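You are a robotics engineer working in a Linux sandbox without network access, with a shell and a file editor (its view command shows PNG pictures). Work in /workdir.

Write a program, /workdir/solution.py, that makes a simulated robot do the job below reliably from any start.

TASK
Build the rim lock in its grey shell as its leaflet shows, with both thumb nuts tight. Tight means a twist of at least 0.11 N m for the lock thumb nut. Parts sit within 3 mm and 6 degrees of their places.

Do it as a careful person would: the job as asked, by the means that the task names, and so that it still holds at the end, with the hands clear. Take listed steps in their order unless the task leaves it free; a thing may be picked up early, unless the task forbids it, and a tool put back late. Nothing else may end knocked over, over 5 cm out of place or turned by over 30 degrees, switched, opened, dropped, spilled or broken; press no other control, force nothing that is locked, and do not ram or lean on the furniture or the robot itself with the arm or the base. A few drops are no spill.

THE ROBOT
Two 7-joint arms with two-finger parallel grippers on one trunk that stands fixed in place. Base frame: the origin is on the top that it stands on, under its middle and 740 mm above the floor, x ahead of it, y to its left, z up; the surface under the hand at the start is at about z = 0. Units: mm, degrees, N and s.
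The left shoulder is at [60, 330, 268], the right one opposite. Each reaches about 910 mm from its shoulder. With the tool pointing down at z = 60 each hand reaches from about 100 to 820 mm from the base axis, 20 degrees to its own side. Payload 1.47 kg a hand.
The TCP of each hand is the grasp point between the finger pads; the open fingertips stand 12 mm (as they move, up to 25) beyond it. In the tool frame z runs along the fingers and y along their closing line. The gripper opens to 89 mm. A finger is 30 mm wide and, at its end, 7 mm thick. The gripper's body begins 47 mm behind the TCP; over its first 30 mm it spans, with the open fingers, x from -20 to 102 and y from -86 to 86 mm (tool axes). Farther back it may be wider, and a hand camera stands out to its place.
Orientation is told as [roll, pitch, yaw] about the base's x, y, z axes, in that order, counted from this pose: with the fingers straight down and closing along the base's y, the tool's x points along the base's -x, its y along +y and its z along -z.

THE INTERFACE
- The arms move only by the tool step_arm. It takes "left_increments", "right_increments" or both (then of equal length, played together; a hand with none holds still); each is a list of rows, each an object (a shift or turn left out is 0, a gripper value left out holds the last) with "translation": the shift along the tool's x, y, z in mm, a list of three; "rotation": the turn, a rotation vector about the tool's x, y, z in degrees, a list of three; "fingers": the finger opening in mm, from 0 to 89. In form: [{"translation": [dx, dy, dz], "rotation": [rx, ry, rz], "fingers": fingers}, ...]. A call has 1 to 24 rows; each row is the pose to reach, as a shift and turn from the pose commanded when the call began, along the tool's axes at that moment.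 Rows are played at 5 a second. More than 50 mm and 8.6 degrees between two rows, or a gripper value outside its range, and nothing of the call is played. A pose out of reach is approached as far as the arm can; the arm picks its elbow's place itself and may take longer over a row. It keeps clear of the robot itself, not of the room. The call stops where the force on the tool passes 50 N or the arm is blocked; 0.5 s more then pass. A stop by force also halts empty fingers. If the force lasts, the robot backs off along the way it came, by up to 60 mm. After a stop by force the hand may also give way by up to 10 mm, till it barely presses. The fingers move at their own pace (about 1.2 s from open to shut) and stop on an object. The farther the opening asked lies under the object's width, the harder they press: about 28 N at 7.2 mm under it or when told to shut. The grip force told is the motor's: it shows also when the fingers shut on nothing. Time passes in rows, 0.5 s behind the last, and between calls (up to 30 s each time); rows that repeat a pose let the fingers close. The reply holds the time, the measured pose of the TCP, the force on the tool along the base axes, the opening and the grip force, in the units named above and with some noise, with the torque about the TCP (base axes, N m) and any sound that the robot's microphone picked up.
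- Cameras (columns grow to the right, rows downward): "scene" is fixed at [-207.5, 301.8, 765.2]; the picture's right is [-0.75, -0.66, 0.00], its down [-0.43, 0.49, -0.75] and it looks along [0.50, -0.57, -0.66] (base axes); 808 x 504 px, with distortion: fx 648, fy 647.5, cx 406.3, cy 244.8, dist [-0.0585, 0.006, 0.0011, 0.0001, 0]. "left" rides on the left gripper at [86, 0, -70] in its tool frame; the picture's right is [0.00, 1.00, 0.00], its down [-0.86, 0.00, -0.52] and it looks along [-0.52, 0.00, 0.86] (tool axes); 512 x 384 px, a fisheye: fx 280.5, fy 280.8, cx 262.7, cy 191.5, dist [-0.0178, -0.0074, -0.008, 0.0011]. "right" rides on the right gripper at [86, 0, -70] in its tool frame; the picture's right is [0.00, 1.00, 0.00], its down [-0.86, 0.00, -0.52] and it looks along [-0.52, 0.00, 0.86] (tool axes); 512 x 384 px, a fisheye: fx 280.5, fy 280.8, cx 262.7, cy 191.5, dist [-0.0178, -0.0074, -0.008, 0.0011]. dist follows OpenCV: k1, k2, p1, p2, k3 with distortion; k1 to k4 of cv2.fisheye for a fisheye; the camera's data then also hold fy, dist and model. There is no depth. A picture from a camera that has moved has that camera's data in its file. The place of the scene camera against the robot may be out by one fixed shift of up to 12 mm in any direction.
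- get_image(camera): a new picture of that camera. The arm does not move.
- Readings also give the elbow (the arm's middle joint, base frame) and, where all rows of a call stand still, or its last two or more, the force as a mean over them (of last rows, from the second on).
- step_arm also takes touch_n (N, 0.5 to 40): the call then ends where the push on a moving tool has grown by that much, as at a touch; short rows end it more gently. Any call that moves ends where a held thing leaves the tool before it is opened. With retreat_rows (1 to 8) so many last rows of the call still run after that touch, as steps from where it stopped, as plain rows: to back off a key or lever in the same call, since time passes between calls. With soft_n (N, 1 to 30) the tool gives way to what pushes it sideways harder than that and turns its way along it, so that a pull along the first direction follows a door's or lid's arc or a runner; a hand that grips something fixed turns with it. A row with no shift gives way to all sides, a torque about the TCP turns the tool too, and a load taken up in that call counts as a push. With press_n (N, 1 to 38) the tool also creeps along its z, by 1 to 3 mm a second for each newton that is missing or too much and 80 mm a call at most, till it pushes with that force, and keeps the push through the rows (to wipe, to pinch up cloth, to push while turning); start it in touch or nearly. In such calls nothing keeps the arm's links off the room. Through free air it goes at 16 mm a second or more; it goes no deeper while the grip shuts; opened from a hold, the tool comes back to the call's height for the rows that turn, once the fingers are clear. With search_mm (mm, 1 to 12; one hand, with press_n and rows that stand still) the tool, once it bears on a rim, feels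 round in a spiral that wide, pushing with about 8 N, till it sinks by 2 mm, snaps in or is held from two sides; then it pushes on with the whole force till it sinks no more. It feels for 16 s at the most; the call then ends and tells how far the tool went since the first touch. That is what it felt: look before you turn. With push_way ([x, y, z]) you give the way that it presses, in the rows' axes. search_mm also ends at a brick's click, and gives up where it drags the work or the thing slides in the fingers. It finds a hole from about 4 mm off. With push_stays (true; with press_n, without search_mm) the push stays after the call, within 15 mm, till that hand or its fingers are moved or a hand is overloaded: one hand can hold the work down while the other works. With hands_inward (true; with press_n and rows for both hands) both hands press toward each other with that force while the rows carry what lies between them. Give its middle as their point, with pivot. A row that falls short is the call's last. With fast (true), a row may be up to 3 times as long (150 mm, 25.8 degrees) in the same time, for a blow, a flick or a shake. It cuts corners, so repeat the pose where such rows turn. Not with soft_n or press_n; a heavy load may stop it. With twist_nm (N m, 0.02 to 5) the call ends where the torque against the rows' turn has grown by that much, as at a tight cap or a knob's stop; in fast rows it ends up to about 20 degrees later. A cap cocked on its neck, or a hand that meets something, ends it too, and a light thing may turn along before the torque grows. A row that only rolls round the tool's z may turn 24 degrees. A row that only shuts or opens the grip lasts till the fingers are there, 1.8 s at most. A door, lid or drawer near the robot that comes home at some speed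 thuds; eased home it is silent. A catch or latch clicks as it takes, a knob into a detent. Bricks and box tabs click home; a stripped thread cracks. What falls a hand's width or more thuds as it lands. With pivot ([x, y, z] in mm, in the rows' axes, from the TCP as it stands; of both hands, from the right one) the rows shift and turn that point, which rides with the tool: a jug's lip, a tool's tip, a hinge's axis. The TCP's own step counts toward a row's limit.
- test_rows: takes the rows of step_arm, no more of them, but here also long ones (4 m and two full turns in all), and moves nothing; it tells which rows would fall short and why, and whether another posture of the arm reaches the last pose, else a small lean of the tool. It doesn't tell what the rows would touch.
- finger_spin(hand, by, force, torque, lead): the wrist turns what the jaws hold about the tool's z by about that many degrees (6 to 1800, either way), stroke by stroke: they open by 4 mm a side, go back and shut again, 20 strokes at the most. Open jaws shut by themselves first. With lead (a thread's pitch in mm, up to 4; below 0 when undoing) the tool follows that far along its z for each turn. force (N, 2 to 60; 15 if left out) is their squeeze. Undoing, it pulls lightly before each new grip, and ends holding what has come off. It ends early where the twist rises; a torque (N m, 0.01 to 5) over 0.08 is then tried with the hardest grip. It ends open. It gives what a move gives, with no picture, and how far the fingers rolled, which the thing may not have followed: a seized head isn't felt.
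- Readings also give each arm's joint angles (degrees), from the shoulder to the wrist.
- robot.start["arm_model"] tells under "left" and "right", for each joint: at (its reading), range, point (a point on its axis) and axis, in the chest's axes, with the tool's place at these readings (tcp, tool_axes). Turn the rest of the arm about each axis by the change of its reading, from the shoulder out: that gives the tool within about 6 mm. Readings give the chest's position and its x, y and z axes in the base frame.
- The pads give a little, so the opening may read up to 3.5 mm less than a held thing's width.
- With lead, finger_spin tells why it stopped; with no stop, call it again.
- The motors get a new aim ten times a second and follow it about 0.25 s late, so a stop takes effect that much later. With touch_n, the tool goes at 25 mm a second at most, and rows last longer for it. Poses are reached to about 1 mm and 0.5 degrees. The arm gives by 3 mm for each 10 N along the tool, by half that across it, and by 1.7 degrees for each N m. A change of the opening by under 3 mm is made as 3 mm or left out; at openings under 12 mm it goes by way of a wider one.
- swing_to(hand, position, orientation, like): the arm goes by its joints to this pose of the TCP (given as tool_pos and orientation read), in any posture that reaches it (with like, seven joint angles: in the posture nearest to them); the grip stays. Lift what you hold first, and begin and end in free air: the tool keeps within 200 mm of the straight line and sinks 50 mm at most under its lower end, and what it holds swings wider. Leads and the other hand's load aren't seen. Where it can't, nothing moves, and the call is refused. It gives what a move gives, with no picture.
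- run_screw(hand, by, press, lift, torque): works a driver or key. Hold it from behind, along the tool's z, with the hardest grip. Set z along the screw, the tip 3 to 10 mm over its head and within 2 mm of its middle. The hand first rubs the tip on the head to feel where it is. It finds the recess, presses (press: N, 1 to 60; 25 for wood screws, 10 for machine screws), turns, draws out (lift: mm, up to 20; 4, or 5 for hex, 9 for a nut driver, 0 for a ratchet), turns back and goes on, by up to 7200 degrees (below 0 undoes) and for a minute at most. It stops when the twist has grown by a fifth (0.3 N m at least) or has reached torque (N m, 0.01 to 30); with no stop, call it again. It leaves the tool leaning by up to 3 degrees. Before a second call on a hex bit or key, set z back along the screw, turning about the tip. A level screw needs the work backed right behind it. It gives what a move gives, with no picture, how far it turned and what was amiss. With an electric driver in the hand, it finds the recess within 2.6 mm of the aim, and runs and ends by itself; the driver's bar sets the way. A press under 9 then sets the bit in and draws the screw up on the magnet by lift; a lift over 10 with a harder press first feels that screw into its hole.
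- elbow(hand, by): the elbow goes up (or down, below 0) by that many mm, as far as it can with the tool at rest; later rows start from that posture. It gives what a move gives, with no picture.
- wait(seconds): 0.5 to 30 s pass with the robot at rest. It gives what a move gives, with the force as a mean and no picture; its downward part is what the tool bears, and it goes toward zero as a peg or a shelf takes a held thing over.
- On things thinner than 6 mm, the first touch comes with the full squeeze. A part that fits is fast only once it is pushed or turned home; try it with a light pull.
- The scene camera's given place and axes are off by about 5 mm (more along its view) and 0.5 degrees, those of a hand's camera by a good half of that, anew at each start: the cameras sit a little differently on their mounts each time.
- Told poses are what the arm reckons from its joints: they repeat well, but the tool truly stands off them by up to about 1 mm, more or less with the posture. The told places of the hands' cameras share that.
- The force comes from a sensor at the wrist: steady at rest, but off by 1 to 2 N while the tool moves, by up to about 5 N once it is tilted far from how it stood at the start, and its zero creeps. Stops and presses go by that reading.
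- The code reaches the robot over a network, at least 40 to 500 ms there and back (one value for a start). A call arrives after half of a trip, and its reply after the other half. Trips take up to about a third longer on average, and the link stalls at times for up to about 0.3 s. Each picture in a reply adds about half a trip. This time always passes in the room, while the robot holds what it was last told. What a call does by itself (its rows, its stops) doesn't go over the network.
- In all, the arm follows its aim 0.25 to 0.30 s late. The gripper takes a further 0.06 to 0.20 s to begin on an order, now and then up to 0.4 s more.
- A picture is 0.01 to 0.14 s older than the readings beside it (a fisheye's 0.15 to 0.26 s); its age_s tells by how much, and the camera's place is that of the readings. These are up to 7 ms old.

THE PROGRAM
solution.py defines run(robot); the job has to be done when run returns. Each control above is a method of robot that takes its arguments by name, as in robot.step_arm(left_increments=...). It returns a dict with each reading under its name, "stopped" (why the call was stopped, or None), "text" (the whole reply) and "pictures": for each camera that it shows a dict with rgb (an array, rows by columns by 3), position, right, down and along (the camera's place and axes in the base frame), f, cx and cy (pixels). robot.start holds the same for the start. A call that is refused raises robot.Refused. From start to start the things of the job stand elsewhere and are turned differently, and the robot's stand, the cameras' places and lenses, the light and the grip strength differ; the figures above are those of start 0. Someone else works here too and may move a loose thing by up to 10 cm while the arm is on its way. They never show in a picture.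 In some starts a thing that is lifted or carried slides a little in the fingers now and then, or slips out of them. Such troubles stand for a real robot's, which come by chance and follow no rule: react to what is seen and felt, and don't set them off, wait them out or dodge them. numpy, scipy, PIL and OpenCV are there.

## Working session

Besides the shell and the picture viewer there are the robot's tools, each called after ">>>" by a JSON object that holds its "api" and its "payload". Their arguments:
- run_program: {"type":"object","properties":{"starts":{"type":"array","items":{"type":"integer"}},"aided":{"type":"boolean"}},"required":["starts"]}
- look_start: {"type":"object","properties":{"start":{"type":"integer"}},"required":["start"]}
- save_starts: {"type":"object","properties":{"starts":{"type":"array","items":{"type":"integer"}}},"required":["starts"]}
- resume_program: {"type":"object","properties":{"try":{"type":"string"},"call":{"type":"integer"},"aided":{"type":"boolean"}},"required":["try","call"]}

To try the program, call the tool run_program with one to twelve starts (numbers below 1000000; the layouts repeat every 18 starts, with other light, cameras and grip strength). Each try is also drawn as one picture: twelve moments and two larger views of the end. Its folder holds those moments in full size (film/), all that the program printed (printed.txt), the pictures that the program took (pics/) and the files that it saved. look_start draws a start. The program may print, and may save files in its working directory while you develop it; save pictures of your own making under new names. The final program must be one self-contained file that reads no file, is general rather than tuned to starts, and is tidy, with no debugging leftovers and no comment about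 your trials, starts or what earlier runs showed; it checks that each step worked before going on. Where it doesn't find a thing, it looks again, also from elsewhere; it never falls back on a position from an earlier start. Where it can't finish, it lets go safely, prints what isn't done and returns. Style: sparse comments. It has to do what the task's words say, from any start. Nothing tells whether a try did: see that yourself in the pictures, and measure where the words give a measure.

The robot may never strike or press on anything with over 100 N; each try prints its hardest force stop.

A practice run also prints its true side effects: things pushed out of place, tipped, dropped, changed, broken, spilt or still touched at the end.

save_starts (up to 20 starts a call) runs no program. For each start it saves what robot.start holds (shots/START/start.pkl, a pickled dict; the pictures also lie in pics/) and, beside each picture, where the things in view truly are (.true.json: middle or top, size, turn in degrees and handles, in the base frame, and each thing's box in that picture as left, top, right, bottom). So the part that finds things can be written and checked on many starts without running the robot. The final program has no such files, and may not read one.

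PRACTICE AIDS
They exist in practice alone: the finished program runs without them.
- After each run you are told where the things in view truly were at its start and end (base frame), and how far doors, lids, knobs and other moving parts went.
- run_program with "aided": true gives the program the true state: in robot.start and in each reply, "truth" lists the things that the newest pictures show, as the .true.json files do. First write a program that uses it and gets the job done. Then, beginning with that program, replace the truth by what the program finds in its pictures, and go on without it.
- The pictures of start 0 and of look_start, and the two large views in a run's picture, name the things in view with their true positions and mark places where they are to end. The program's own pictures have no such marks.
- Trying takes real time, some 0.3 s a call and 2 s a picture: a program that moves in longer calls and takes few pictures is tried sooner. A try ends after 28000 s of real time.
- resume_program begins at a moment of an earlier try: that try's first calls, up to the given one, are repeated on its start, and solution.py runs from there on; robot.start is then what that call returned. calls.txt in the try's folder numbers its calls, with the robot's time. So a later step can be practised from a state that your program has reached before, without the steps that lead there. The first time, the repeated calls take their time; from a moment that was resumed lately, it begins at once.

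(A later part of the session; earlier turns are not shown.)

```bash
cd /workdir && wc -l src/*.py && cat build.sh
```

```text
  101 src/a_geom.py
  131 src/b_shape.py
  217 src/c_view.py
  135 src/d_colour.py
   92 src/d_parts.py
  103 src/d_table.py
  150 src/e_arm.py
  160 src/f_bench.py
   72 src/f_volume.py
  213 src/g_find.py
  201 src/h_plan.py
  376 src/i_work.py
 1951 total
#!/bin/bash
# ./build.sh [dev files...]  -> dev build;  ./build.sh final -> tidy build
cd /workdir
if [ "$1" = final ]; then cat src/*.py | grep -v '# DEBUG$' > solution.py; else cat src/*.py dev/hooks.py "$@" > solution.py; fi
python -m pyflakes solution.py 2>/dev/null | head; python -c "compile(open('solution.py').read(),'s','exec')"; wc -l solution.py
```

```bash
cd /workdir && cat src/g_find.py src/f_volume.py
```

```text
# ---------------------------------------------------------------- finding the parts

BENCH = (-60, -860), (800, 300)
SURE = 1.0


class Finder(Bench):
    """Looks the bench over and finds the things on it."""

    def polar(self, arm, azimuth, radius, z, lean):
        return frame(arm.base + heading(azimuth) * radius + UP * z, tool(azimuth + 180, lean))

    def make_room(self):
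        for arm in (self.idle, self.arm):
            arm.line(raised(arm.aim, max(0, 370 - arm.aim[2, 3])), step=45, rest=0)
        T = self.polar(self.idle, 45, 330, 420, 0)
        self.idle.swing(T, self.idle.posture(T))

    def survey(self, offset=0):
        """New views of the whole bench from high above."""
        places = [(a, 250, 320, 12) for a in (-75, -30, 15, 60)] + [(a, 470, 320, 22) for a in (65, 35, 5, -25, -55)]
        self.views = []
        for azimuth, *rest in places:
            T = self.polar(self.arm, azimuth + offset, *rest)
            if self.arm.aim[2, 3] < 300:
                self.views += self.views_from([T])
            elif self.hop(T, self.arm.posture(T)):
                self.views.append(self.arm.look())
        self.tint = table_tint(self.views)

    def sweep(self):
        """New views of the whole bench from as low as is safe."""
        views = []
        for k, (radius, step) in enumerate(((170, 45), (330, 27), (490, 19), (640, 15))):
            for azimuth in np.arange(-100, 85, step)[::(-1) ** k]:
                point = self.arm.base + heading(azimuth) * radius
                if np.all((point[:2] > BENCH[0]) & (point[:2] < BENCH[1])):
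                    views += self.view_of(point, 230, 25, 0)
        return views

    def find_shell(self):
        shape = self.shell.shape
        found = Chart(self.views, self.tint, *BENCH, 20, 4, self.posts).matches(shape, [flat(0, 0, 22, a) for a in range(0, 360, 6)], 1)
        if not found or found[0][0] < 0.55:
            return False
        poses = [fit(shape, found[0][1] @ flat(0, 0, 0, a), self.views, (9, 9, 0, 0, 0, 5), reaches=(7, 5, 3, 2)) for a in (0, 180)]
        self.shell.pose = max(poses, key=lambda T: self.merit(shape, T, self.views, (), ()))
        return True

    def paper_chart(self, known):
        chart = Chart(self.views, self.tint, (-200, -900), (900, 640), 2, 4, known)
        chart.layers[PAPER] = ramp(cv2.blur(chart.layers[PAPER], (11, 11)), 0.03, 0.2) * ramp(chart.layers[BARE], 0.8, 0.4)
        return chart

    def find_leaflets(self):
        """The nearest leaflet is fitted with its slope; any other big sheet counts as a block of its height."""
        shape, known = leaflet_shape(), self.posts + [self.shell.cloud]
        self.tall = []
        for score, T in self.paper_chart(known).matches(shape, [flat(0, 0, 0, a) for a in range(0, 360, 3)], 1):
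            if score > 0.5:
                self.tall.append(apply(fit(shape, T, self.views, (8, 8, 0, 0, 0, 3), reaches=(9, 7, 5, 3, 2)), leaflet_skin()))
        chart = self.paper_chart(known + self.tall)
        rest = chart.points[::3, ::3][ndimage.binary_opening(chart.layers[PAPER] > 0.6, np.ones((13, 13)))[::3, ::3]]
        self.blocks = np.vstack([rest + UP * z for z in range(10, 275, 22)])

    def measure_shell(self):
        """Views the shell from all round and feels its floor, which also tells how the camera sits on the hand."""
        arm, shell = self.arm, self.shell
        centre, points, views = shell.pose[:3, 3] + UP * 10, self.obstacles(), []
        out = bearing(centre - arm.base) + 180
        for spin, pitch, roll in ((-100, 0, 0), (-100, 25, 0), (-55, -10, 0), (0, -15, 0), (0, 15, 0), (0, 5, 20), (0, 5, -20),
                                  (50, 10, 0), (100, -15, 0), (100, 25, 0), (100, 0, 0)):
            T = viewing(centre, tool(out + spin, pitch, roll), 185, 25)
            if arm.posture(T) is not None and self.is_free(T, points, 15, 85):
                views += self.views_from([T])
        shell.pose = calibrate(shell.shape, shell.pose, views, 3)
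        T = min((shell.pose @ frame((50, 0, reach_of_tips(0)), tool(a)) for a in range(0, 360, 90)), key=lambda T: gap(arm.aim, T)[1] +
                500 * (not self.can_work_at(T)))
        arm.grip(0, 1)
        self.travel(raised(T, 60))
        if arm.feel(raised(T, 7), 4) or arm.feel(raised(T, -6)):
            miss = arm.pose[2, 3] - T[2, 3]
            note("floor", miss, arm.mount)  # DEBUG
            if abs(miss) < 3:
                shell.pose = calibrate(shell.shape, raised(shell.pose, miss), views, 0, (3, 2, 1.5, 1.5))
        self.move(raised(T, 60), fingers=89)
        self.table = shell.pose[2, 3] - 22
        note("calibrated", len(views), arm.mount, shell.pose[:3, 3], yaw_of(shell.pose), agreement(shell.shape, shell.pose, views))  # DEBUG

    def merit(self, shape, T, views, others, known):
        """How well colours and edges in the views bear out the shape at T: about 1.7 for a true fit."""
        scores, weights = np.array([likeness(shape, T, view, self.tint, known) for view in views]).T
        edges = agreement(shape, T, views, others)[0]
        return scores @ weights / (weights.sum() + 10) + edges + 1.5 * max(edges - 0.6, 0)

    def refine(self, part, T, views, reaches=(6, 4, 3, 2, 1.5, 1.5)):
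        tilt = part.tilts
        return fit(part.shape, T, views, (4, 4, 0.3 + tilt, tilt, tilt, 8 * (part.period > 90)), self.things(part), reaches, axes=frame(T[:3, 3]))

    def read_spindle(self, knob, view):
        """Adds the view's votes on how the knob's square spindle is turned, and turns the knob's pose to the winner."""
        spindle, head = spindle_shape(0.7), Shape().tube(0, 0, 11.7, 31, 45).tube(0, 0, 24, 51, 71)
        shifts = np.mgrid[-3:4, -3:4].reshape(2, -1)
        for k in range(len(self.votes)):
            _, P, uv, normals = view.edges(spindle, knob.pose @ flat(0, 0, 0, 2 * k), [(head, knob.pose)])
            if len(P):
                strength, weight = np.sqrt(view.slopes(uv, normals, 3)[1].clip(0, 30)), 1 + 5 * (apply(inv(knob.pose), P)[:, 2] < 0.1)
                self.votes[k] += (weight @ np.take_along_axis(strength, np.round(normals @ shifts + 6).astype(int), 1)).max() / (weight.sum() + 10)
        k = (ndimage.gaussian_filter1d(self.votes, 1.5, mode="wrap").argmax() + 22) % 45 - 22
        knob.pose, self.votes = knob.pose @ flat(0, 0, 0, 2 * k), np.roll(self.votes, -k)
        note("    spindle", 2 * k, truth_error(self, knob))  # DEBUG

    def search(self, part, views, low, high, cell, known):
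        """The likeliest places of the part in this area, as (merit, pose), best first."""
        found, others = [], self.things(part)
        for rest in part.rests:
            chart = Chart(views, self.tint, low, high, rest[2, 3] + part.face, cell * (1 + (part.length > 140)), known)
            step = min(30, int(700 / part.length))
            for _, T in chart.matches(part.shape, [flat(0, 0, self.table, a) @ rest for a in range(0, part.period, step)], 5):
                point = T[:3, 3] + UP * part.face
                near = [view for view in views if view.shows(view.pixels(point))]
                near = sorted(near, key=lambda view: np.linalg.norm(view.eye - point))[:4]
                if near:
                    poses = [self.refine(part, frame(T[:3, 3], turn(UP * a) @ T[:3, :3]), near) for a in part.doubts]
                    found.append(max(((self.merit(part.shape, P, near, others, known), P) for P in poses), key=lambda pair: pair[0]))
        return sorted(found, key=lambda pair: -pair[0])

    def clouds(self, *but):
        return self.posts + self.tall + [part.cloud for part in self.located(*but)]

    def spot_parts(self):
        """Rough places for all parts, the plainest first."""
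        for part in sorted(self.parts, key=lambda part: -part.length * (1 + 2 * (part.is_knob))):
            if not part.seated:
                found = self.search(part, self.views, *BENCH, 2, self.clouds(part))
                part.pose = found[0][1] if found and found[0][0] > 0.9 else None
        note("spotted", [part.name for part in self.parts if part.pose is None], "missing")  # DEBUG

    def inspect(self, point, low=False, spins=(70, -70), views=()):
        """Adds close views of a point from several sides."""
        side, views = np.sign(wrist_turn(self.arm.base, self.arm.aim) + 1e-6), list(views)
        for spin in spins:
            views += low and self.view_of(point - UP * 15, 195, 42, side * spin, views) or self.view_of(point, 170, 25, side * spin, views)
        return views

    def recognise(self, part, views, point):
        """Looks for the part in close views of a point."""
        known = self.posts + self.tall + [other.cloud for other in self.located(part) if np.linalg.norm(other.middle - point) > 25]
        found = self.search(part, views, point[:2] - 130, point[:2] + 130, 1.5, known)
        note("  recognise", [(m, *T[:3, 3]) for m, T in found[:2]])  # DEBUG
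        found = [(merit + 0.12, T) for merit, T in found if merit > SURE]
        if part.fallen or not found or found[0][0] < 1.4:
            if len(views) < 3:
                views[:] = self.inspect(point, spins=(130, 0, -130), views=views)
            found.append(self.hunt(part, views, point))
            note("  hunt", found[-1][0], apply(found[-1][1], part.centre), yaw_of(found[-1][1]), tilt_of(found[-1][1]), true_list(part))  # DEBUG
        found = [(merit - np.linalg.norm(apply(T, part.centre) - point) / 1000, T) for merit, T in found if merit > SURE]
        part.pose = max(found, key=lambda pair: pair[0])[1] if found else None
        return bool(found)

    def hunt(self, part, views, point):
        """The part's likeliest pose near a point, however it lies, as (merit, pose)."""
        near = [other for other in self.located(part) if np.linalg.norm(other.middle - point) < 280]
        others, about = [other.thing for other in near], frame(part.centre)

        def rated(T):
            for reaches in ((6, 4, 3), (3, 2, 1.5, 1.5)):
                T = part.tidied(fit(part.shape, T, views, (3, 3, 3, 8, 8, 8 * (part.period > 90)), others, reaches, T @ about))
            skin = apply(T, part.skin)
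            sunk = np.min([skin[:, 2] - self.table] + [shape.depth(apply(inv(P), skin)) for shape, P in others], 0)
            return self.merit(part.shape, T, views, others, ()) + 0.07 * np.sign(T[2, 2] + 0.2) - 5 * np.mean(sunk < -1.3) - max(sunk.min() - 5, 0), T

        found = sorted(map(rated, Volume(part, views, self.tint, point, self.table, near).poses(part)), key=lambda pair: pair[0])[-2:]
        found += [rated(T @ about @ frame(R=turn(180 * axis)) @ inv(about)) for _, T in found for axis in np.eye(3)]
        return max(found, key=lambda pair: pair[0])

    def guesses(self, part):
        """Places where the part may be, with ever more effort."""
        if part.pose is not None:
            yield part.middle
        if part.fallen:
            yield apply(self.shell.pose, (0, 0, 10))
        self.survey(10)
        self.spot_parts()
        if part.pose is not None:
            yield part.middle
        views = self.sweep()
        for merit, T in self.search(part, views, *BENCH, 2, self.posts + self.tall + [self.shell.cloud])[:3]:
            if merit > 0.45:
                yield apply(T, part.centre)

    def find(self, part):
        """Fixes the part's pose from close by. Returns the views that show it."""
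        for point in self.guesses(part):
            for _ in range(2):
                views = self.inspect(point, part.is_knob)
                if not views or not self.recognise(part, views, point):
                    break
                if np.linalg.norm(part.middle - point) < 40:
                    self.votes = np.zeros(45)
                    for view in views if part.is_knob and tilt_of(part.pose) < 20 else ():
                        self.read_spindle(part, view)
                    return views
                point = part.middle
        raise Missing(f"the {part.name} is not to be found")

    def clutter(self, views, low, high, *but):
        """A chart's points at table height and which of them hold something unknown."""
        chart = Chart(self.views + views, self.tint, low, high, 1, 3, self.posts + [part.cloud for part in self.located(*but)])
        taken = ndimage.binary_erosion(ndimage.binary_opening(chart.seen & (chart.layers[BARE] < 0.4), np.ones((3, 3))))
        return chart, taken


# ---------------------------------------------------------------- finding a part that has tumbled

def voxel_marks(view, tint, points, things, wanted):
    """For each point, whether the view shows it, how near it is to an edge that no known thing explains, and its colours."""
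    uv, size = view.pixels(points), view.clear.shape
    nearest, drawn = np.full(size, 1e4, np.float32), np.zeros(size, np.uint8)
    for part in things:
        skin = apply(part.pose, part.skin)
        u, v = view.pixels(skin).round().astype(int).clip(0, (size[1] - 1, size[0] - 1)).T
        np.minimum.at(nearest, (v, u), np.linalg.norm(skin - view.eye, axis=1))
        for centre, normal in zip(*view.edges(*part.thing, [other.thing for other in things if other is not part])[2:]):
            cv2.line(drawn, *[tuple((centre + normal[::-1] * (side, -side)).round().astype(int)) for side in (3, -3)], 1, 3)
    seen = view.shows(uv) & (np.linalg.norm(points - view.eye, axis=-1) < view.sample(uv, cv2.erode(nearest, np.ones((5, 5)))) + 7)
    edges = (cv2.Canny((np.sqrt(view.image) * 16).astype(np.uint8), 25, 50, L2gradient=True) > 0) & (drawn == 0) & (view.clear > 0)
    layers = [np.exp(-cv2.distanceTransform((~edges).astype(np.uint8), cv2.DIST_L2, 3) / 3)]
    for colour in wanted:
        same = [(view.pixels(apply(part.pose, P)), 0) for part in things for P, painted in part.shape.patches
                if painted == colour or (painted, colour) == (GREY, DARK)]
        layers.append(colours(view, tint)[..., colour] / np.float32(255) * (1 - np.float32(0.6) * cv2.dilate(paint(size, same), np.ones((3, 3)))))
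    return seen, np.stack([view.sample(uv, layer.astype(np.float32)) for layer in layers]) * seen


class Volume:
    """What the views tell about the space round a point: layer 0 is for edges, the others for the part's colours."""

    def __init__(self, part, views, tint, point, table, things):
        self.cell, half = 2 + (part.length > 140), 75 + part.length / 2
        self.origin, self.wanted = np.r_[point[:2] - half, table - 4], sorted({colour for colour in part.shape.paints if colour is not None})
        self.size = (np.array([2 * half, 2 * half, 132]) / self.cell).astype(int)
        points = (np.indices(self.size).reshape(3, -1).T * self.cell + self.origin).astype(np.float32)
        rows = points.reshape(self.size[0], -1, 3)
        marks = [voxel_marks(view, tint, rows, things, self.wanted) for view in views]
        layers = sum(found for _, found in marks) / (sum(seen for seen, _ in marks) + 0.7)
        self.layers = (layers ** 2).reshape(-1, *self.size).astype(np.float32)
        for thing in things:
            self.layers[:, *self.index(apply(thing.pose, thing.skin) - UP * 1.5)] -= 0.3
        self.layers[:, [0, -1]] = self.layers[:, :, [0, -1]] = self.layers[..., [0, -1]] = -0.5
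        self.points = points

    def index(self, P):
        return np.moveaxis(((P - self.origin) / self.cell + 0.5).astype(np.int32).clip(0, self.size - 1), -1, 0)

    def score(self, probes, R, t):
        return sum(layer[*self.index(np.einsum("nij,mj->nmi", R, P, optimize=True) + t[:, None])].mean(1) * weight
                   for layer, (P, weight) in zip(self.layers, probes))

    def poses(self, part, count=16):
        """The poses that fit best, by hill climbing from many random ones."""
        rng, shape = np.random.default_rng(0), part.shape
        probes = [shape.points] + [shape.skin(3.0, colour) for colour in self.wanted]
        probes = [(rng.permutation(P)[:80] - part.centre, weight) for P, weight in zip(probes, [1] + [0.6 / len(self.wanted)] * 2)]
        odds = self.layers.sum(0).clip(0).ravel().astype(float) ** 3
        R = Rotation.random(100000, rng).as_matrix()
        t = self.points[rng.choice(len(odds), len(R), p=odds / odds.sum())] - np.einsum("nij,nj->ni", R, rng.choice(probes[0][0], len(R)))
        score = np.concatenate([self.score(probes, R[k:k + 5000], t[k:k + 5000]) for k in range(0, len(R), 5000)])
        for keep, step in ((4000, 5), (2000, 4), (1000, 3), (600, 2), (400, 1)):
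            order = np.argsort(-score)[:keep]
            R, t, score = R[order], t[order], score[order]
            for _ in range(25):
                move = rng.normal(0, step, (keep, 6)) * (rng.random((keep, 6)) < 0.5)
                R1 = R @ turn(move[:, 3:] * (4, *[min(4, 130 / part.length)] * 2))
                t1 = t + np.einsum("nij,nj->ni", R, move[:, :3])
                score1 = self.score(probes, R1, t1)
                better = score1 > score
                R[better], t[better], score[better] = R1[better], t1[better], score1[better]
        found = []
        for k in np.argsort(-score):
            T = frame(t[k], R[k]) @ frame(-part.centre)
            if len(found) < count and all(np.abs(apply(T, part.marks) - apply(other, part.marks)).max() > 4 for other in found):
                found.append(T)
        return found
```

```bash
cd /workdir && cat src/i_work.py
```

```text
# ---------------------------------------------------------------- taking up and putting down

class Picker(Planner):
    """Takes parts up, keeps an eye on them and puts them down."""

    def holds(self):
        return self.held is not None and self.arm.width > max(self.plan.grip.width - 4, 0.6)

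    def approach(self, part, plan, views):
        """Brings the hand over the part and looks once more. Returns the pose to grip at."""
        self.travel(backed(part.pose @ plan.hold, 45))
        view, others = self.arm.look(), self.things(part)
        pose = fit(part.shape, self.refine(part, part.pose, views + [view]), [view], (0.3, 0.3, 0, 0, 0, 0), others, (3, 2, 1.5), frame(part.middle))
        merit = self.merit(part.shape, pose, [view], others, ())
        note("  pick", merit, truth_error(self, part))  # DEBUG
        if merit < 0.6 - 0.3 * plan.grip.is_pinch:
            raise Trouble(f"the {part.name} is no longer where it was")
        part.pose = pose
        if part.is_knob and tilt_of(pose) < 20:
            self.read_spindle(part, view)
        return pose @ plan.hold

    def descend(self, part, plan, T):
        """Feels the way down round the part. Returns the pose to grip at, put right by the touch."""
        arm, grip = self.arm, plan.grip
        self.move(arm.toward(backed(T, 32)), rest=4, fingers=plan.opening)
        if grip.floor is None:
            if arm.feel(backed(T, 20), 4) or arm.feel(T):
                note("  touch", gap(arm.pose, T)[0])  # DEBUG
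                if gap(arm.pose, T)[0] > 3 * grip.is_pinch:
                    raise Trouble(f"the fingers met something above the {part.name}")
                return backed(arm.pose, 0.3)
            return T
        low = raised(T, grip.floor - grip.tip + reach_of_tips(plan.opening) - reach_of_tips(grip.width))
        touched = arm.feel(backed(low, 8), 4) or arm.feel(low) or (not self.is_in_shell(part) and arm.feel(raised(low, -4)))
        miss = arm.pose[2, 3] - low[2, 3]
        note("  floor", touched, miss)  # DEBUG
        if miss > 3:
            raise Trouble(f"the fingers met something above the {part.name}")
        if touched and not plan.lean:
            part.pose, T = raised(part.pose, miss), raised(T, miss)
        return T

    def pick(self, part, plan, views):
        arm, grip = self.arm, plan.grip
        T = self.descend(part, plan, self.approach(part, plan, views))
        arm.settle(T)
        if gap(arm.pose, T)[0] > 2 + grip.is_pinch:
            raise Trouble(f"the hand does not get to the {part.name}")
        arm.grip(0 if grip.is_pinch else max(grip.width - 8, 0), 4)
        note("  width", arm.width)  # DEBUG
        if not (min(max(grip.width - 3.5, 0.6), 4) if grip.is_pinch else grip.width - 3.5) < arm.width < plan.span + 2.5 + 4 * grip.is_pinch:
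            raise Trouble(f"the {part.name} is not between the fingers")
        self.held, self.plan = part, plan
        if grip.is_pinch:
            grip.width, self.inside = arm.width, inv(plan.hold)
        else:
            self.see_grip(part, plan, arm.look())

    def see_grip(self, part, plan, view):
        """Finds how the shutting fingers have shifted the part."""
        axes = flat(*apply(view.hand, UP * reach_of_tips(view.width)), bearing(view.hand[:3, 1]) - 90)
        tilt, spin = part.tilts / 3, (1.5 + abs(plan.skew) / 4) * (part.period > 90 or tilt_of(part.pose) > 20)
        poses = [fit(part.shape, axes @ flat(0, 0, 0, a) @ inv(axes) @ part.pose, [view], (0.1, 0.5, 0, tilt, tilt, spin), axes=axes,
                     reaches=(4, 3, 2, 1.5)) for a in {0, plan.skew / 2, plan.skew}]
        part.pose = max(poses, key=lambda pose: agreement(part.shape, pose, [view])[0])
        if part.is_knob:
            self.read_spindle(part, view)
        self.inside, self.match = inv(view.hand) @ part.pose, agreement(part.shape, part.pose, [view])[0]
        note("  gripped", self.match, truth_in_hand(self, part.pose))  # DEBUG

    def lift(self):
        arm = self.arm
        if self.plan.grip.is_pinch or self.is_in_shell(self.held):
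            self.move(raised(arm.aim, 25), rest=0, step=5, touch_n=20)
            self.move(raised(arm.aim, 25), rest=0)
        else:
            self.move(raised(arm.aim, 8), rest=0, step=8)
            self.move(backed(arm.aim, 40), rest=0)

    def see_held(self, view):
        """Follows the part where it has plainly slid in the fingers. False if it can't be made out."""
        part, hand = self.held, view.hand
        if not self.holds():
            raise Trouble(f"the {part.name} has slipped out")
        axes, kept = hand @ frame((0, 0, reach_of_tips(self.arm.width) - 5 - 9 * part.is_knob)), hand @ self.inside
        part.pose, best = kept, agreement(part.shape, kept, [view])[0]
        wide = part.length > 140
        sigma, reaches = ((3, 1, 2, 3, 3, 3), (12, 9, 6, 4, 3, 2, 1.5)) if wide else ((2, 0.3, 0.3, 0.3, 2, 0.3), (6, 4, 3, 2, 1.5, 1.5))
        starts = [(x, 0, z, 0, a, 0) for z, x, a in itertools.product((0, 2, 4.5), (0, 3, -3), (0, 5, -5))]
        if part.is_knob:
            sigma, starts = (1, 0.5, 1, 2, 3, 0), [(0, 0, z, b, a, 0) for z, b, a in itertools.product((0, 2, 4.5), (0, 4, -4), (0, 5, -5, 11, -11))]
        for k, start in enumerate(starts):
            if k and best > 0.75 * self.match:
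                break
            pose = fit(part.shape, axes @ twist(np.array(start)) @ inv(axes) @ kept, [view], sigma, axes=axes, reaches=reaches)
            match = agreement(part.shape, pose, [view])[0]
            if match > max(best + 0.12, 0.75 * self.match * (k > 0)) and np.abs(apply(pose, part.skin) - apply(kept, part.skin)).max() > 1.2 - wide:
                part.pose, best = pose, match
            note("    in hand", k, best, match, untwist(inv(axes) @ pose @ inv(kept) @ axes), part.pose is not kept, truth_in_hand(self, part.pose)) if k == 0 or part.pose is pose else 0  # DEBUG
        if part.is_knob and part.pose[2, 3] > 55:
            self.read_spindle(part, view)
        self.inside = inv(hand) @ part.pose
        return best > 0.5 * self.match

    def let_go(self, pose, spare):
        arm, part = self.arm, self.held
        arm.play([raised(arm.aim, 0.3)] * 4, max(arm.width, self.plan.grip.width) + 2 * spare)
        self.held, part.pose = None, pose
        self.back_off()

    def back_off(self):
        arm = self.arm
        arm.aim = arm.pose
        arm.line(backed(arm.aim, 48), rest=0, step=12)
        arm.line(raised(arm.aim, max(0, 50 - lowest(arm.aim, 89))), 89, rest=0)

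    def put_down(self, part):
        """Sets the held part on a free spot of the table."""
        arm = self.arm
        if not self.plan.grip.is_pinch and not self.see_held(arm.look()):
            self.inside = inv(self.plan.hold)
        for P in itertools.islice(self.free_places(part), 12):
            T = raised(P, self.table) @ inv(self.inside)
            try:
                self.travel(raised(T, 55))
            except NoWay:
                continue
            if not arm.feel(raised(T, 10), 4):
                arm.feel(raised(T, -5 - 10 * self.plan.grip.is_pinch))
            note("  put down", P[:2, 3], tilt_of(P), arm.pose[2, 3] - T[2, 3])  # DEBUG
            if arm.pose[2, 3] < T[2, 3] + 15 + 25 * self.plan.grip.is_pinch:
                part.fallen |= self.plan.grip.is_pinch
                return self.let_go(P, 5 + 7 * self.plan.grip.is_pinch)
            self.move(raised(T, 55))
        raise Trouble(f"there is no room for the {part.name}")

    def drag(self, part, near, veer):
        """Draws a part that can't be gripped a little way with the fingertips."""
        arm = self.arm
        T, shift = self.drag_for(part, near, veer)
        note("  drag", T[:3, 3], shift)  # DEBUG
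        arm.grip(0, 1)
        self.travel(backed(T, 45))
        part.fallen = True
        if arm.feel(backed(T, 8), 4) or arm.feel(backed(T, -12)):
            arm.line(moved(arm.aim, shift), step=2, rest=0, press_n=4)
        self.back_off()

    def recover(self):
        """After a mishap, empties the hand and gets it clear."""
        arm = self.arm
        arm.aim = arm.pose
        if self.holds():
            arm.line(raised(arm.aim, max(0, 58 - apply(arm.aim @ self.inside, self.held.skin)[:, 2].min())), step=10)
            return self.put_down(self.held)
        if self.held:
            part, self.held = self.held, None
            part.pose, part.fallen = flat(*(apply(arm.pose @ self.inside, part.centre) - part.centre)[:2], 10), True
        if arm.aim[2, 3] < 100:
            arm.grip(arm.width + 6, 3)
            self.back_off()
        arm.grip(89, 1)


# ---------------------------------------------------------------- building the lock

NUDGES = [(0, 0, 0)] + [(x * r, y * r, 0) for r in (0.8, 1.5) for x, y in ((0, 1), (0, -1), (1, 0), (-1, 0))]
TWISTS = [(0, 0, 0), (0, 0, 7), (0, 0, -7)] + NUDGES[1:5] + [(0, 0, a * side) for a in (15, 23, 31, 39) for side in (1, -1)]
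TIGHT = 0.16


class Worker(Picker):
    """Sets the parts in, one after the other."""

    upset = uncovered = False

    def watch(self, view):
        if not self.see_held(view) or tilt_of(self.inside @ self.plan.hold) > 7 + 10 * self.held.is_knob:
            raise Trouble(f"the {self.held.name} has turned in the fingers")

    def see_shell(self, view):
        """Where the shell appears from the arm's present posture."""
        others = [part.thing for part in self.parts if part.seated or part is self.held]
        self.drift = fit_group([self.shell.thing], [view], (0.3, 0.3, 0, 0, 0, 0.05), self.shell.pose, others, (3, 2, 1.5))
        note("    shell", untwist(inv(self.shell.pose) @ self.drift @ self.shell.pose), agreement(self.shell.shape, self.drift @ self.shell.pose, [view], others))  # DEBUG

    def target(self):
        part, seat = self.held, self.plan.seat
        if part.is_knob:
            follower = self.named["follower"]
            return follower.pose @ inv(follower.seat) @ seat
        return self.shell.pose @ seat

    def over(self, height, nudge=(0, 0, 0)):
        """The tool's pose that holds the part this high over its seat."""
        return self.drift @ self.target() @ flat(*nudge[:2], height, nudge[2]) @ inv(self.inside)

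    def line_up(self, heights):
        arm = self.arm
        for k, height in enumerate(heights):
            self.move(arm.toward(self.over(height)), rest=0)
            view = arm.look()
            self.watch(view)
            self.see_shell(view)
            if k and gap(arm.pose, self.over(height))[0] < 0.5:
                break
        arm.settle(self.over(heights[-1]))

    def height(self):
        return self.arm.pose[2, 3] - self.over(0)[2, 3]

    def lower(self, part, nudge):
        """Lowers the part until it bears on something. True if it is far enough down."""
        arm = self.arm
        for force in (3, 5):
            arm.feel(self.over(-3, nudge), force=force)
            note("  down", nudge, self.height(), untwist(inv(self.over(0, nudge)) @ arm.pose)[:2], arm.force)  # DEBUG
            if not self.holds():
                raise Trouble(f"the {part.name} has slipped out")
            if self.height() < part.drop + 2.4:
                return True
        return False

    def set_in(self, part):
        arm, near = self.arm, part.clears + 4
        self.drift = np.eye(4)
        self.travel(self.over(max(near + 15, 45 - part.seat[2, 3])))
        self.line_up((near + 15, near, near))
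        for k, nudge in enumerate(TWISTS if part.is_knob else NUDGES):
            if k:
                self.move(raised(arm.aim, 3), step=3)
                if k % 2:
                    self.watch(arm.look())
                arm.settle(self.over(self.height(), nudge))
            if self.lower(part, nudge):
                return
        raise Trouble(f"the {part.name} does not go in")

    def tighten(self, nut):
        arm, seat = self.arm, self.shell.pose @ nut.seat
        self.held, nut.pose = None, seat
        for _ in range(5):
            reply = self.link.call("finger_spin", hand=arm.name, by=1800, torque=TIGHT, lead=1.0, force=15)
            note("  spin", reply["stopped"], reply.get("fingers rolled"), arm.pose[:3, 3] - (seat @ self.plan.hold)[:3, 3], [l for l in reply["text"].split("\n") if "sound" in l])  # DEBUG
            if reply["stopped"] or arm.pose[2, 3] < (seat @ self.plan.hold)[2, 3] - 4:
                break
        if "torque asked for" not in (reply["stopped"] or ""):
            raise Trouble(f"the {nut.name} is not tight")
        self.back_off()

    def offset(self, part):
        """How far the part is from the nearest of its seats: across, in height and in degrees."""
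        errors = [untwist(inv(self.shell.pose @ seat @ frame(part.centre)) @ part.pose @ frame(part.centre)) for seat in part.seats()]
        error = min(errors, key=lambda error: np.linalg.norm(error[3:]))
        return np.linalg.norm(error[:2]), abs(error[2]), np.linalg.norm(error[3:5 if part.is_nut else 6])

    def sits(self, part):
        across, height, angle = self.offset(part)
        return np.hypot(across, height) < 2.3 and height < 1.8 and angle < 4.8

    def check(self, part, views):
        """Whether the views show the part in its place."""
        others = self.things(part)
        sigma = (2, 2, 0.7, 1, 1, 4 * (not part.is_nut))
        part.pose = fit(part.shape, part.pose, views, sigma, others, (5, 4, 3, 2, 1.5, 1.5), part.pose @ frame(part.centre))
        merit = self.merit(part.shape, part.pose, views, others, ())
        note("  check", part.name, self.offset(part), merit, agreement(part.shape, part.pose, views, others), truth_error(self, part))  # DEBUG
        part.seated = self.sits(part) and merit > 0.65
        part.fallen |= not part.seated
        return part.seated

    def uncover(self, part):
        """Moves the cover aside, since the missing part may lie under it."""
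        cover = self.named["cover"]
        if self.uncovered or cover.seated or cover.pose is None:
            raise Missing(f"the {part.name} is not to be found")
        self.uncovered, spot = True, cover.middle
        self.install(cover, aside=True)
        part.pose = flat(*spot[:2])

    def attempt(self, part, aside, failed):
        """Takes the part one step nearer to its place. True once it is there."""
        before, views = part.pose, self.find(part)
        if self.sits(part) and not part.is_nut:
            part.seated = True
            return True
        if before is None or gap(before, part.pose)[0] > 5:
            failed.clear()
        near, (across, height, angle) = self.neighbours(part, views), self.offset(part)
        plan, on_stud = self.choose(part, near, failed), part.is_nut and across < 2.5 and height < 8 and angle < 4
        if not plan or (plan.cost > 55 + 100 * part.is_knob and self.drags % 3 < 2 and self.is_in_shell(part)):
            self.drags += 1
            self.drag(part, near, (0, 50, -50, 100, -100)[self.drags % 5 - 1])
            return False
        self.drags = 0
        failed.append(plan.hold)
        self.pick(part, plan, views)
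        failed.clear()
        if not on_stud:
            self.lift()
            if plan.seat is None or aside:
                self.put_down(part)
                return aside
            self.set_in(part)
        if part.is_nut:
            self.tighten(part)
        else:
            self.let_go(self.target(), plan.grip.spare)
        return self.check(part, self.inspect(part.middle))

    def install(self, part, aside=False):
        failed, self.drags = [], 0
        for _ in range(20):
            try:
                if self.upset:
                    self.recover()
                    self.upset = False
                if self.attempt(part, aside, failed):
                    return
            except Missing:
                self.uncover(part)
            except Trouble as trouble:
                print(f"{trouble}; trying again")
                self.upset = True
        raise Trouble(f"the {part.name} is not in its place")

    def review(self, parts):
        """Sets in again what later work has disturbed."""
        for _ in range(3):
            views = self.inspect(apply(self.shell.pose, (0, 0, 15)), spins=(90, 0, -90))
            loose = [part for part in parts if not self.check(part, views)]
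            if not loose:
                return
            for part in loose:
                self.install(part)
        raise Trouble("the parts don't stay in their places")

    def build(self):
        self.make_room()
        for offset in (0, 15, -15):
            self.survey(offset)
            if self.find_shell():
                break
        else:
            raise Trouble("the shell is not to be found")
        self.find_leaflets()
        self.measure_shell()
        self.spot_parts()
        for k, part in enumerate(self.parts):
            note("==", part.name, self.link.readings["time_s"], len(LOG)); TAG[0] = part.name  # DEBUG
            if part.name == "cover":
                self.review([self.parts[0], *self.parts[3:k]])
            self.install(part)

    def finish(self):
        """Leaves the hand empty and well clear of the work."""
        try:
            if self.upset or self.held:
                self.recover()
            self.move(raised(self.arm.aim, max(0, 170 - self.arm.aim[2, 3])))
        except Trouble as trouble:
            print(f"{trouble}.")
        undone = [part.name for part in self.parts if not part.seated]
        print(f"Not in place: {', '.join(undone)}." if undone else "The lock is built and both thumb nuts are tight.")


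def run(robot):
    worker = Worker(robot)
    try:
        worker.build()
    except Trouble as trouble:
        print(f"Stopping: {trouble}.")
    finally:  # DEBUG
        dump()  # DEBUG
    worker.finish()
```

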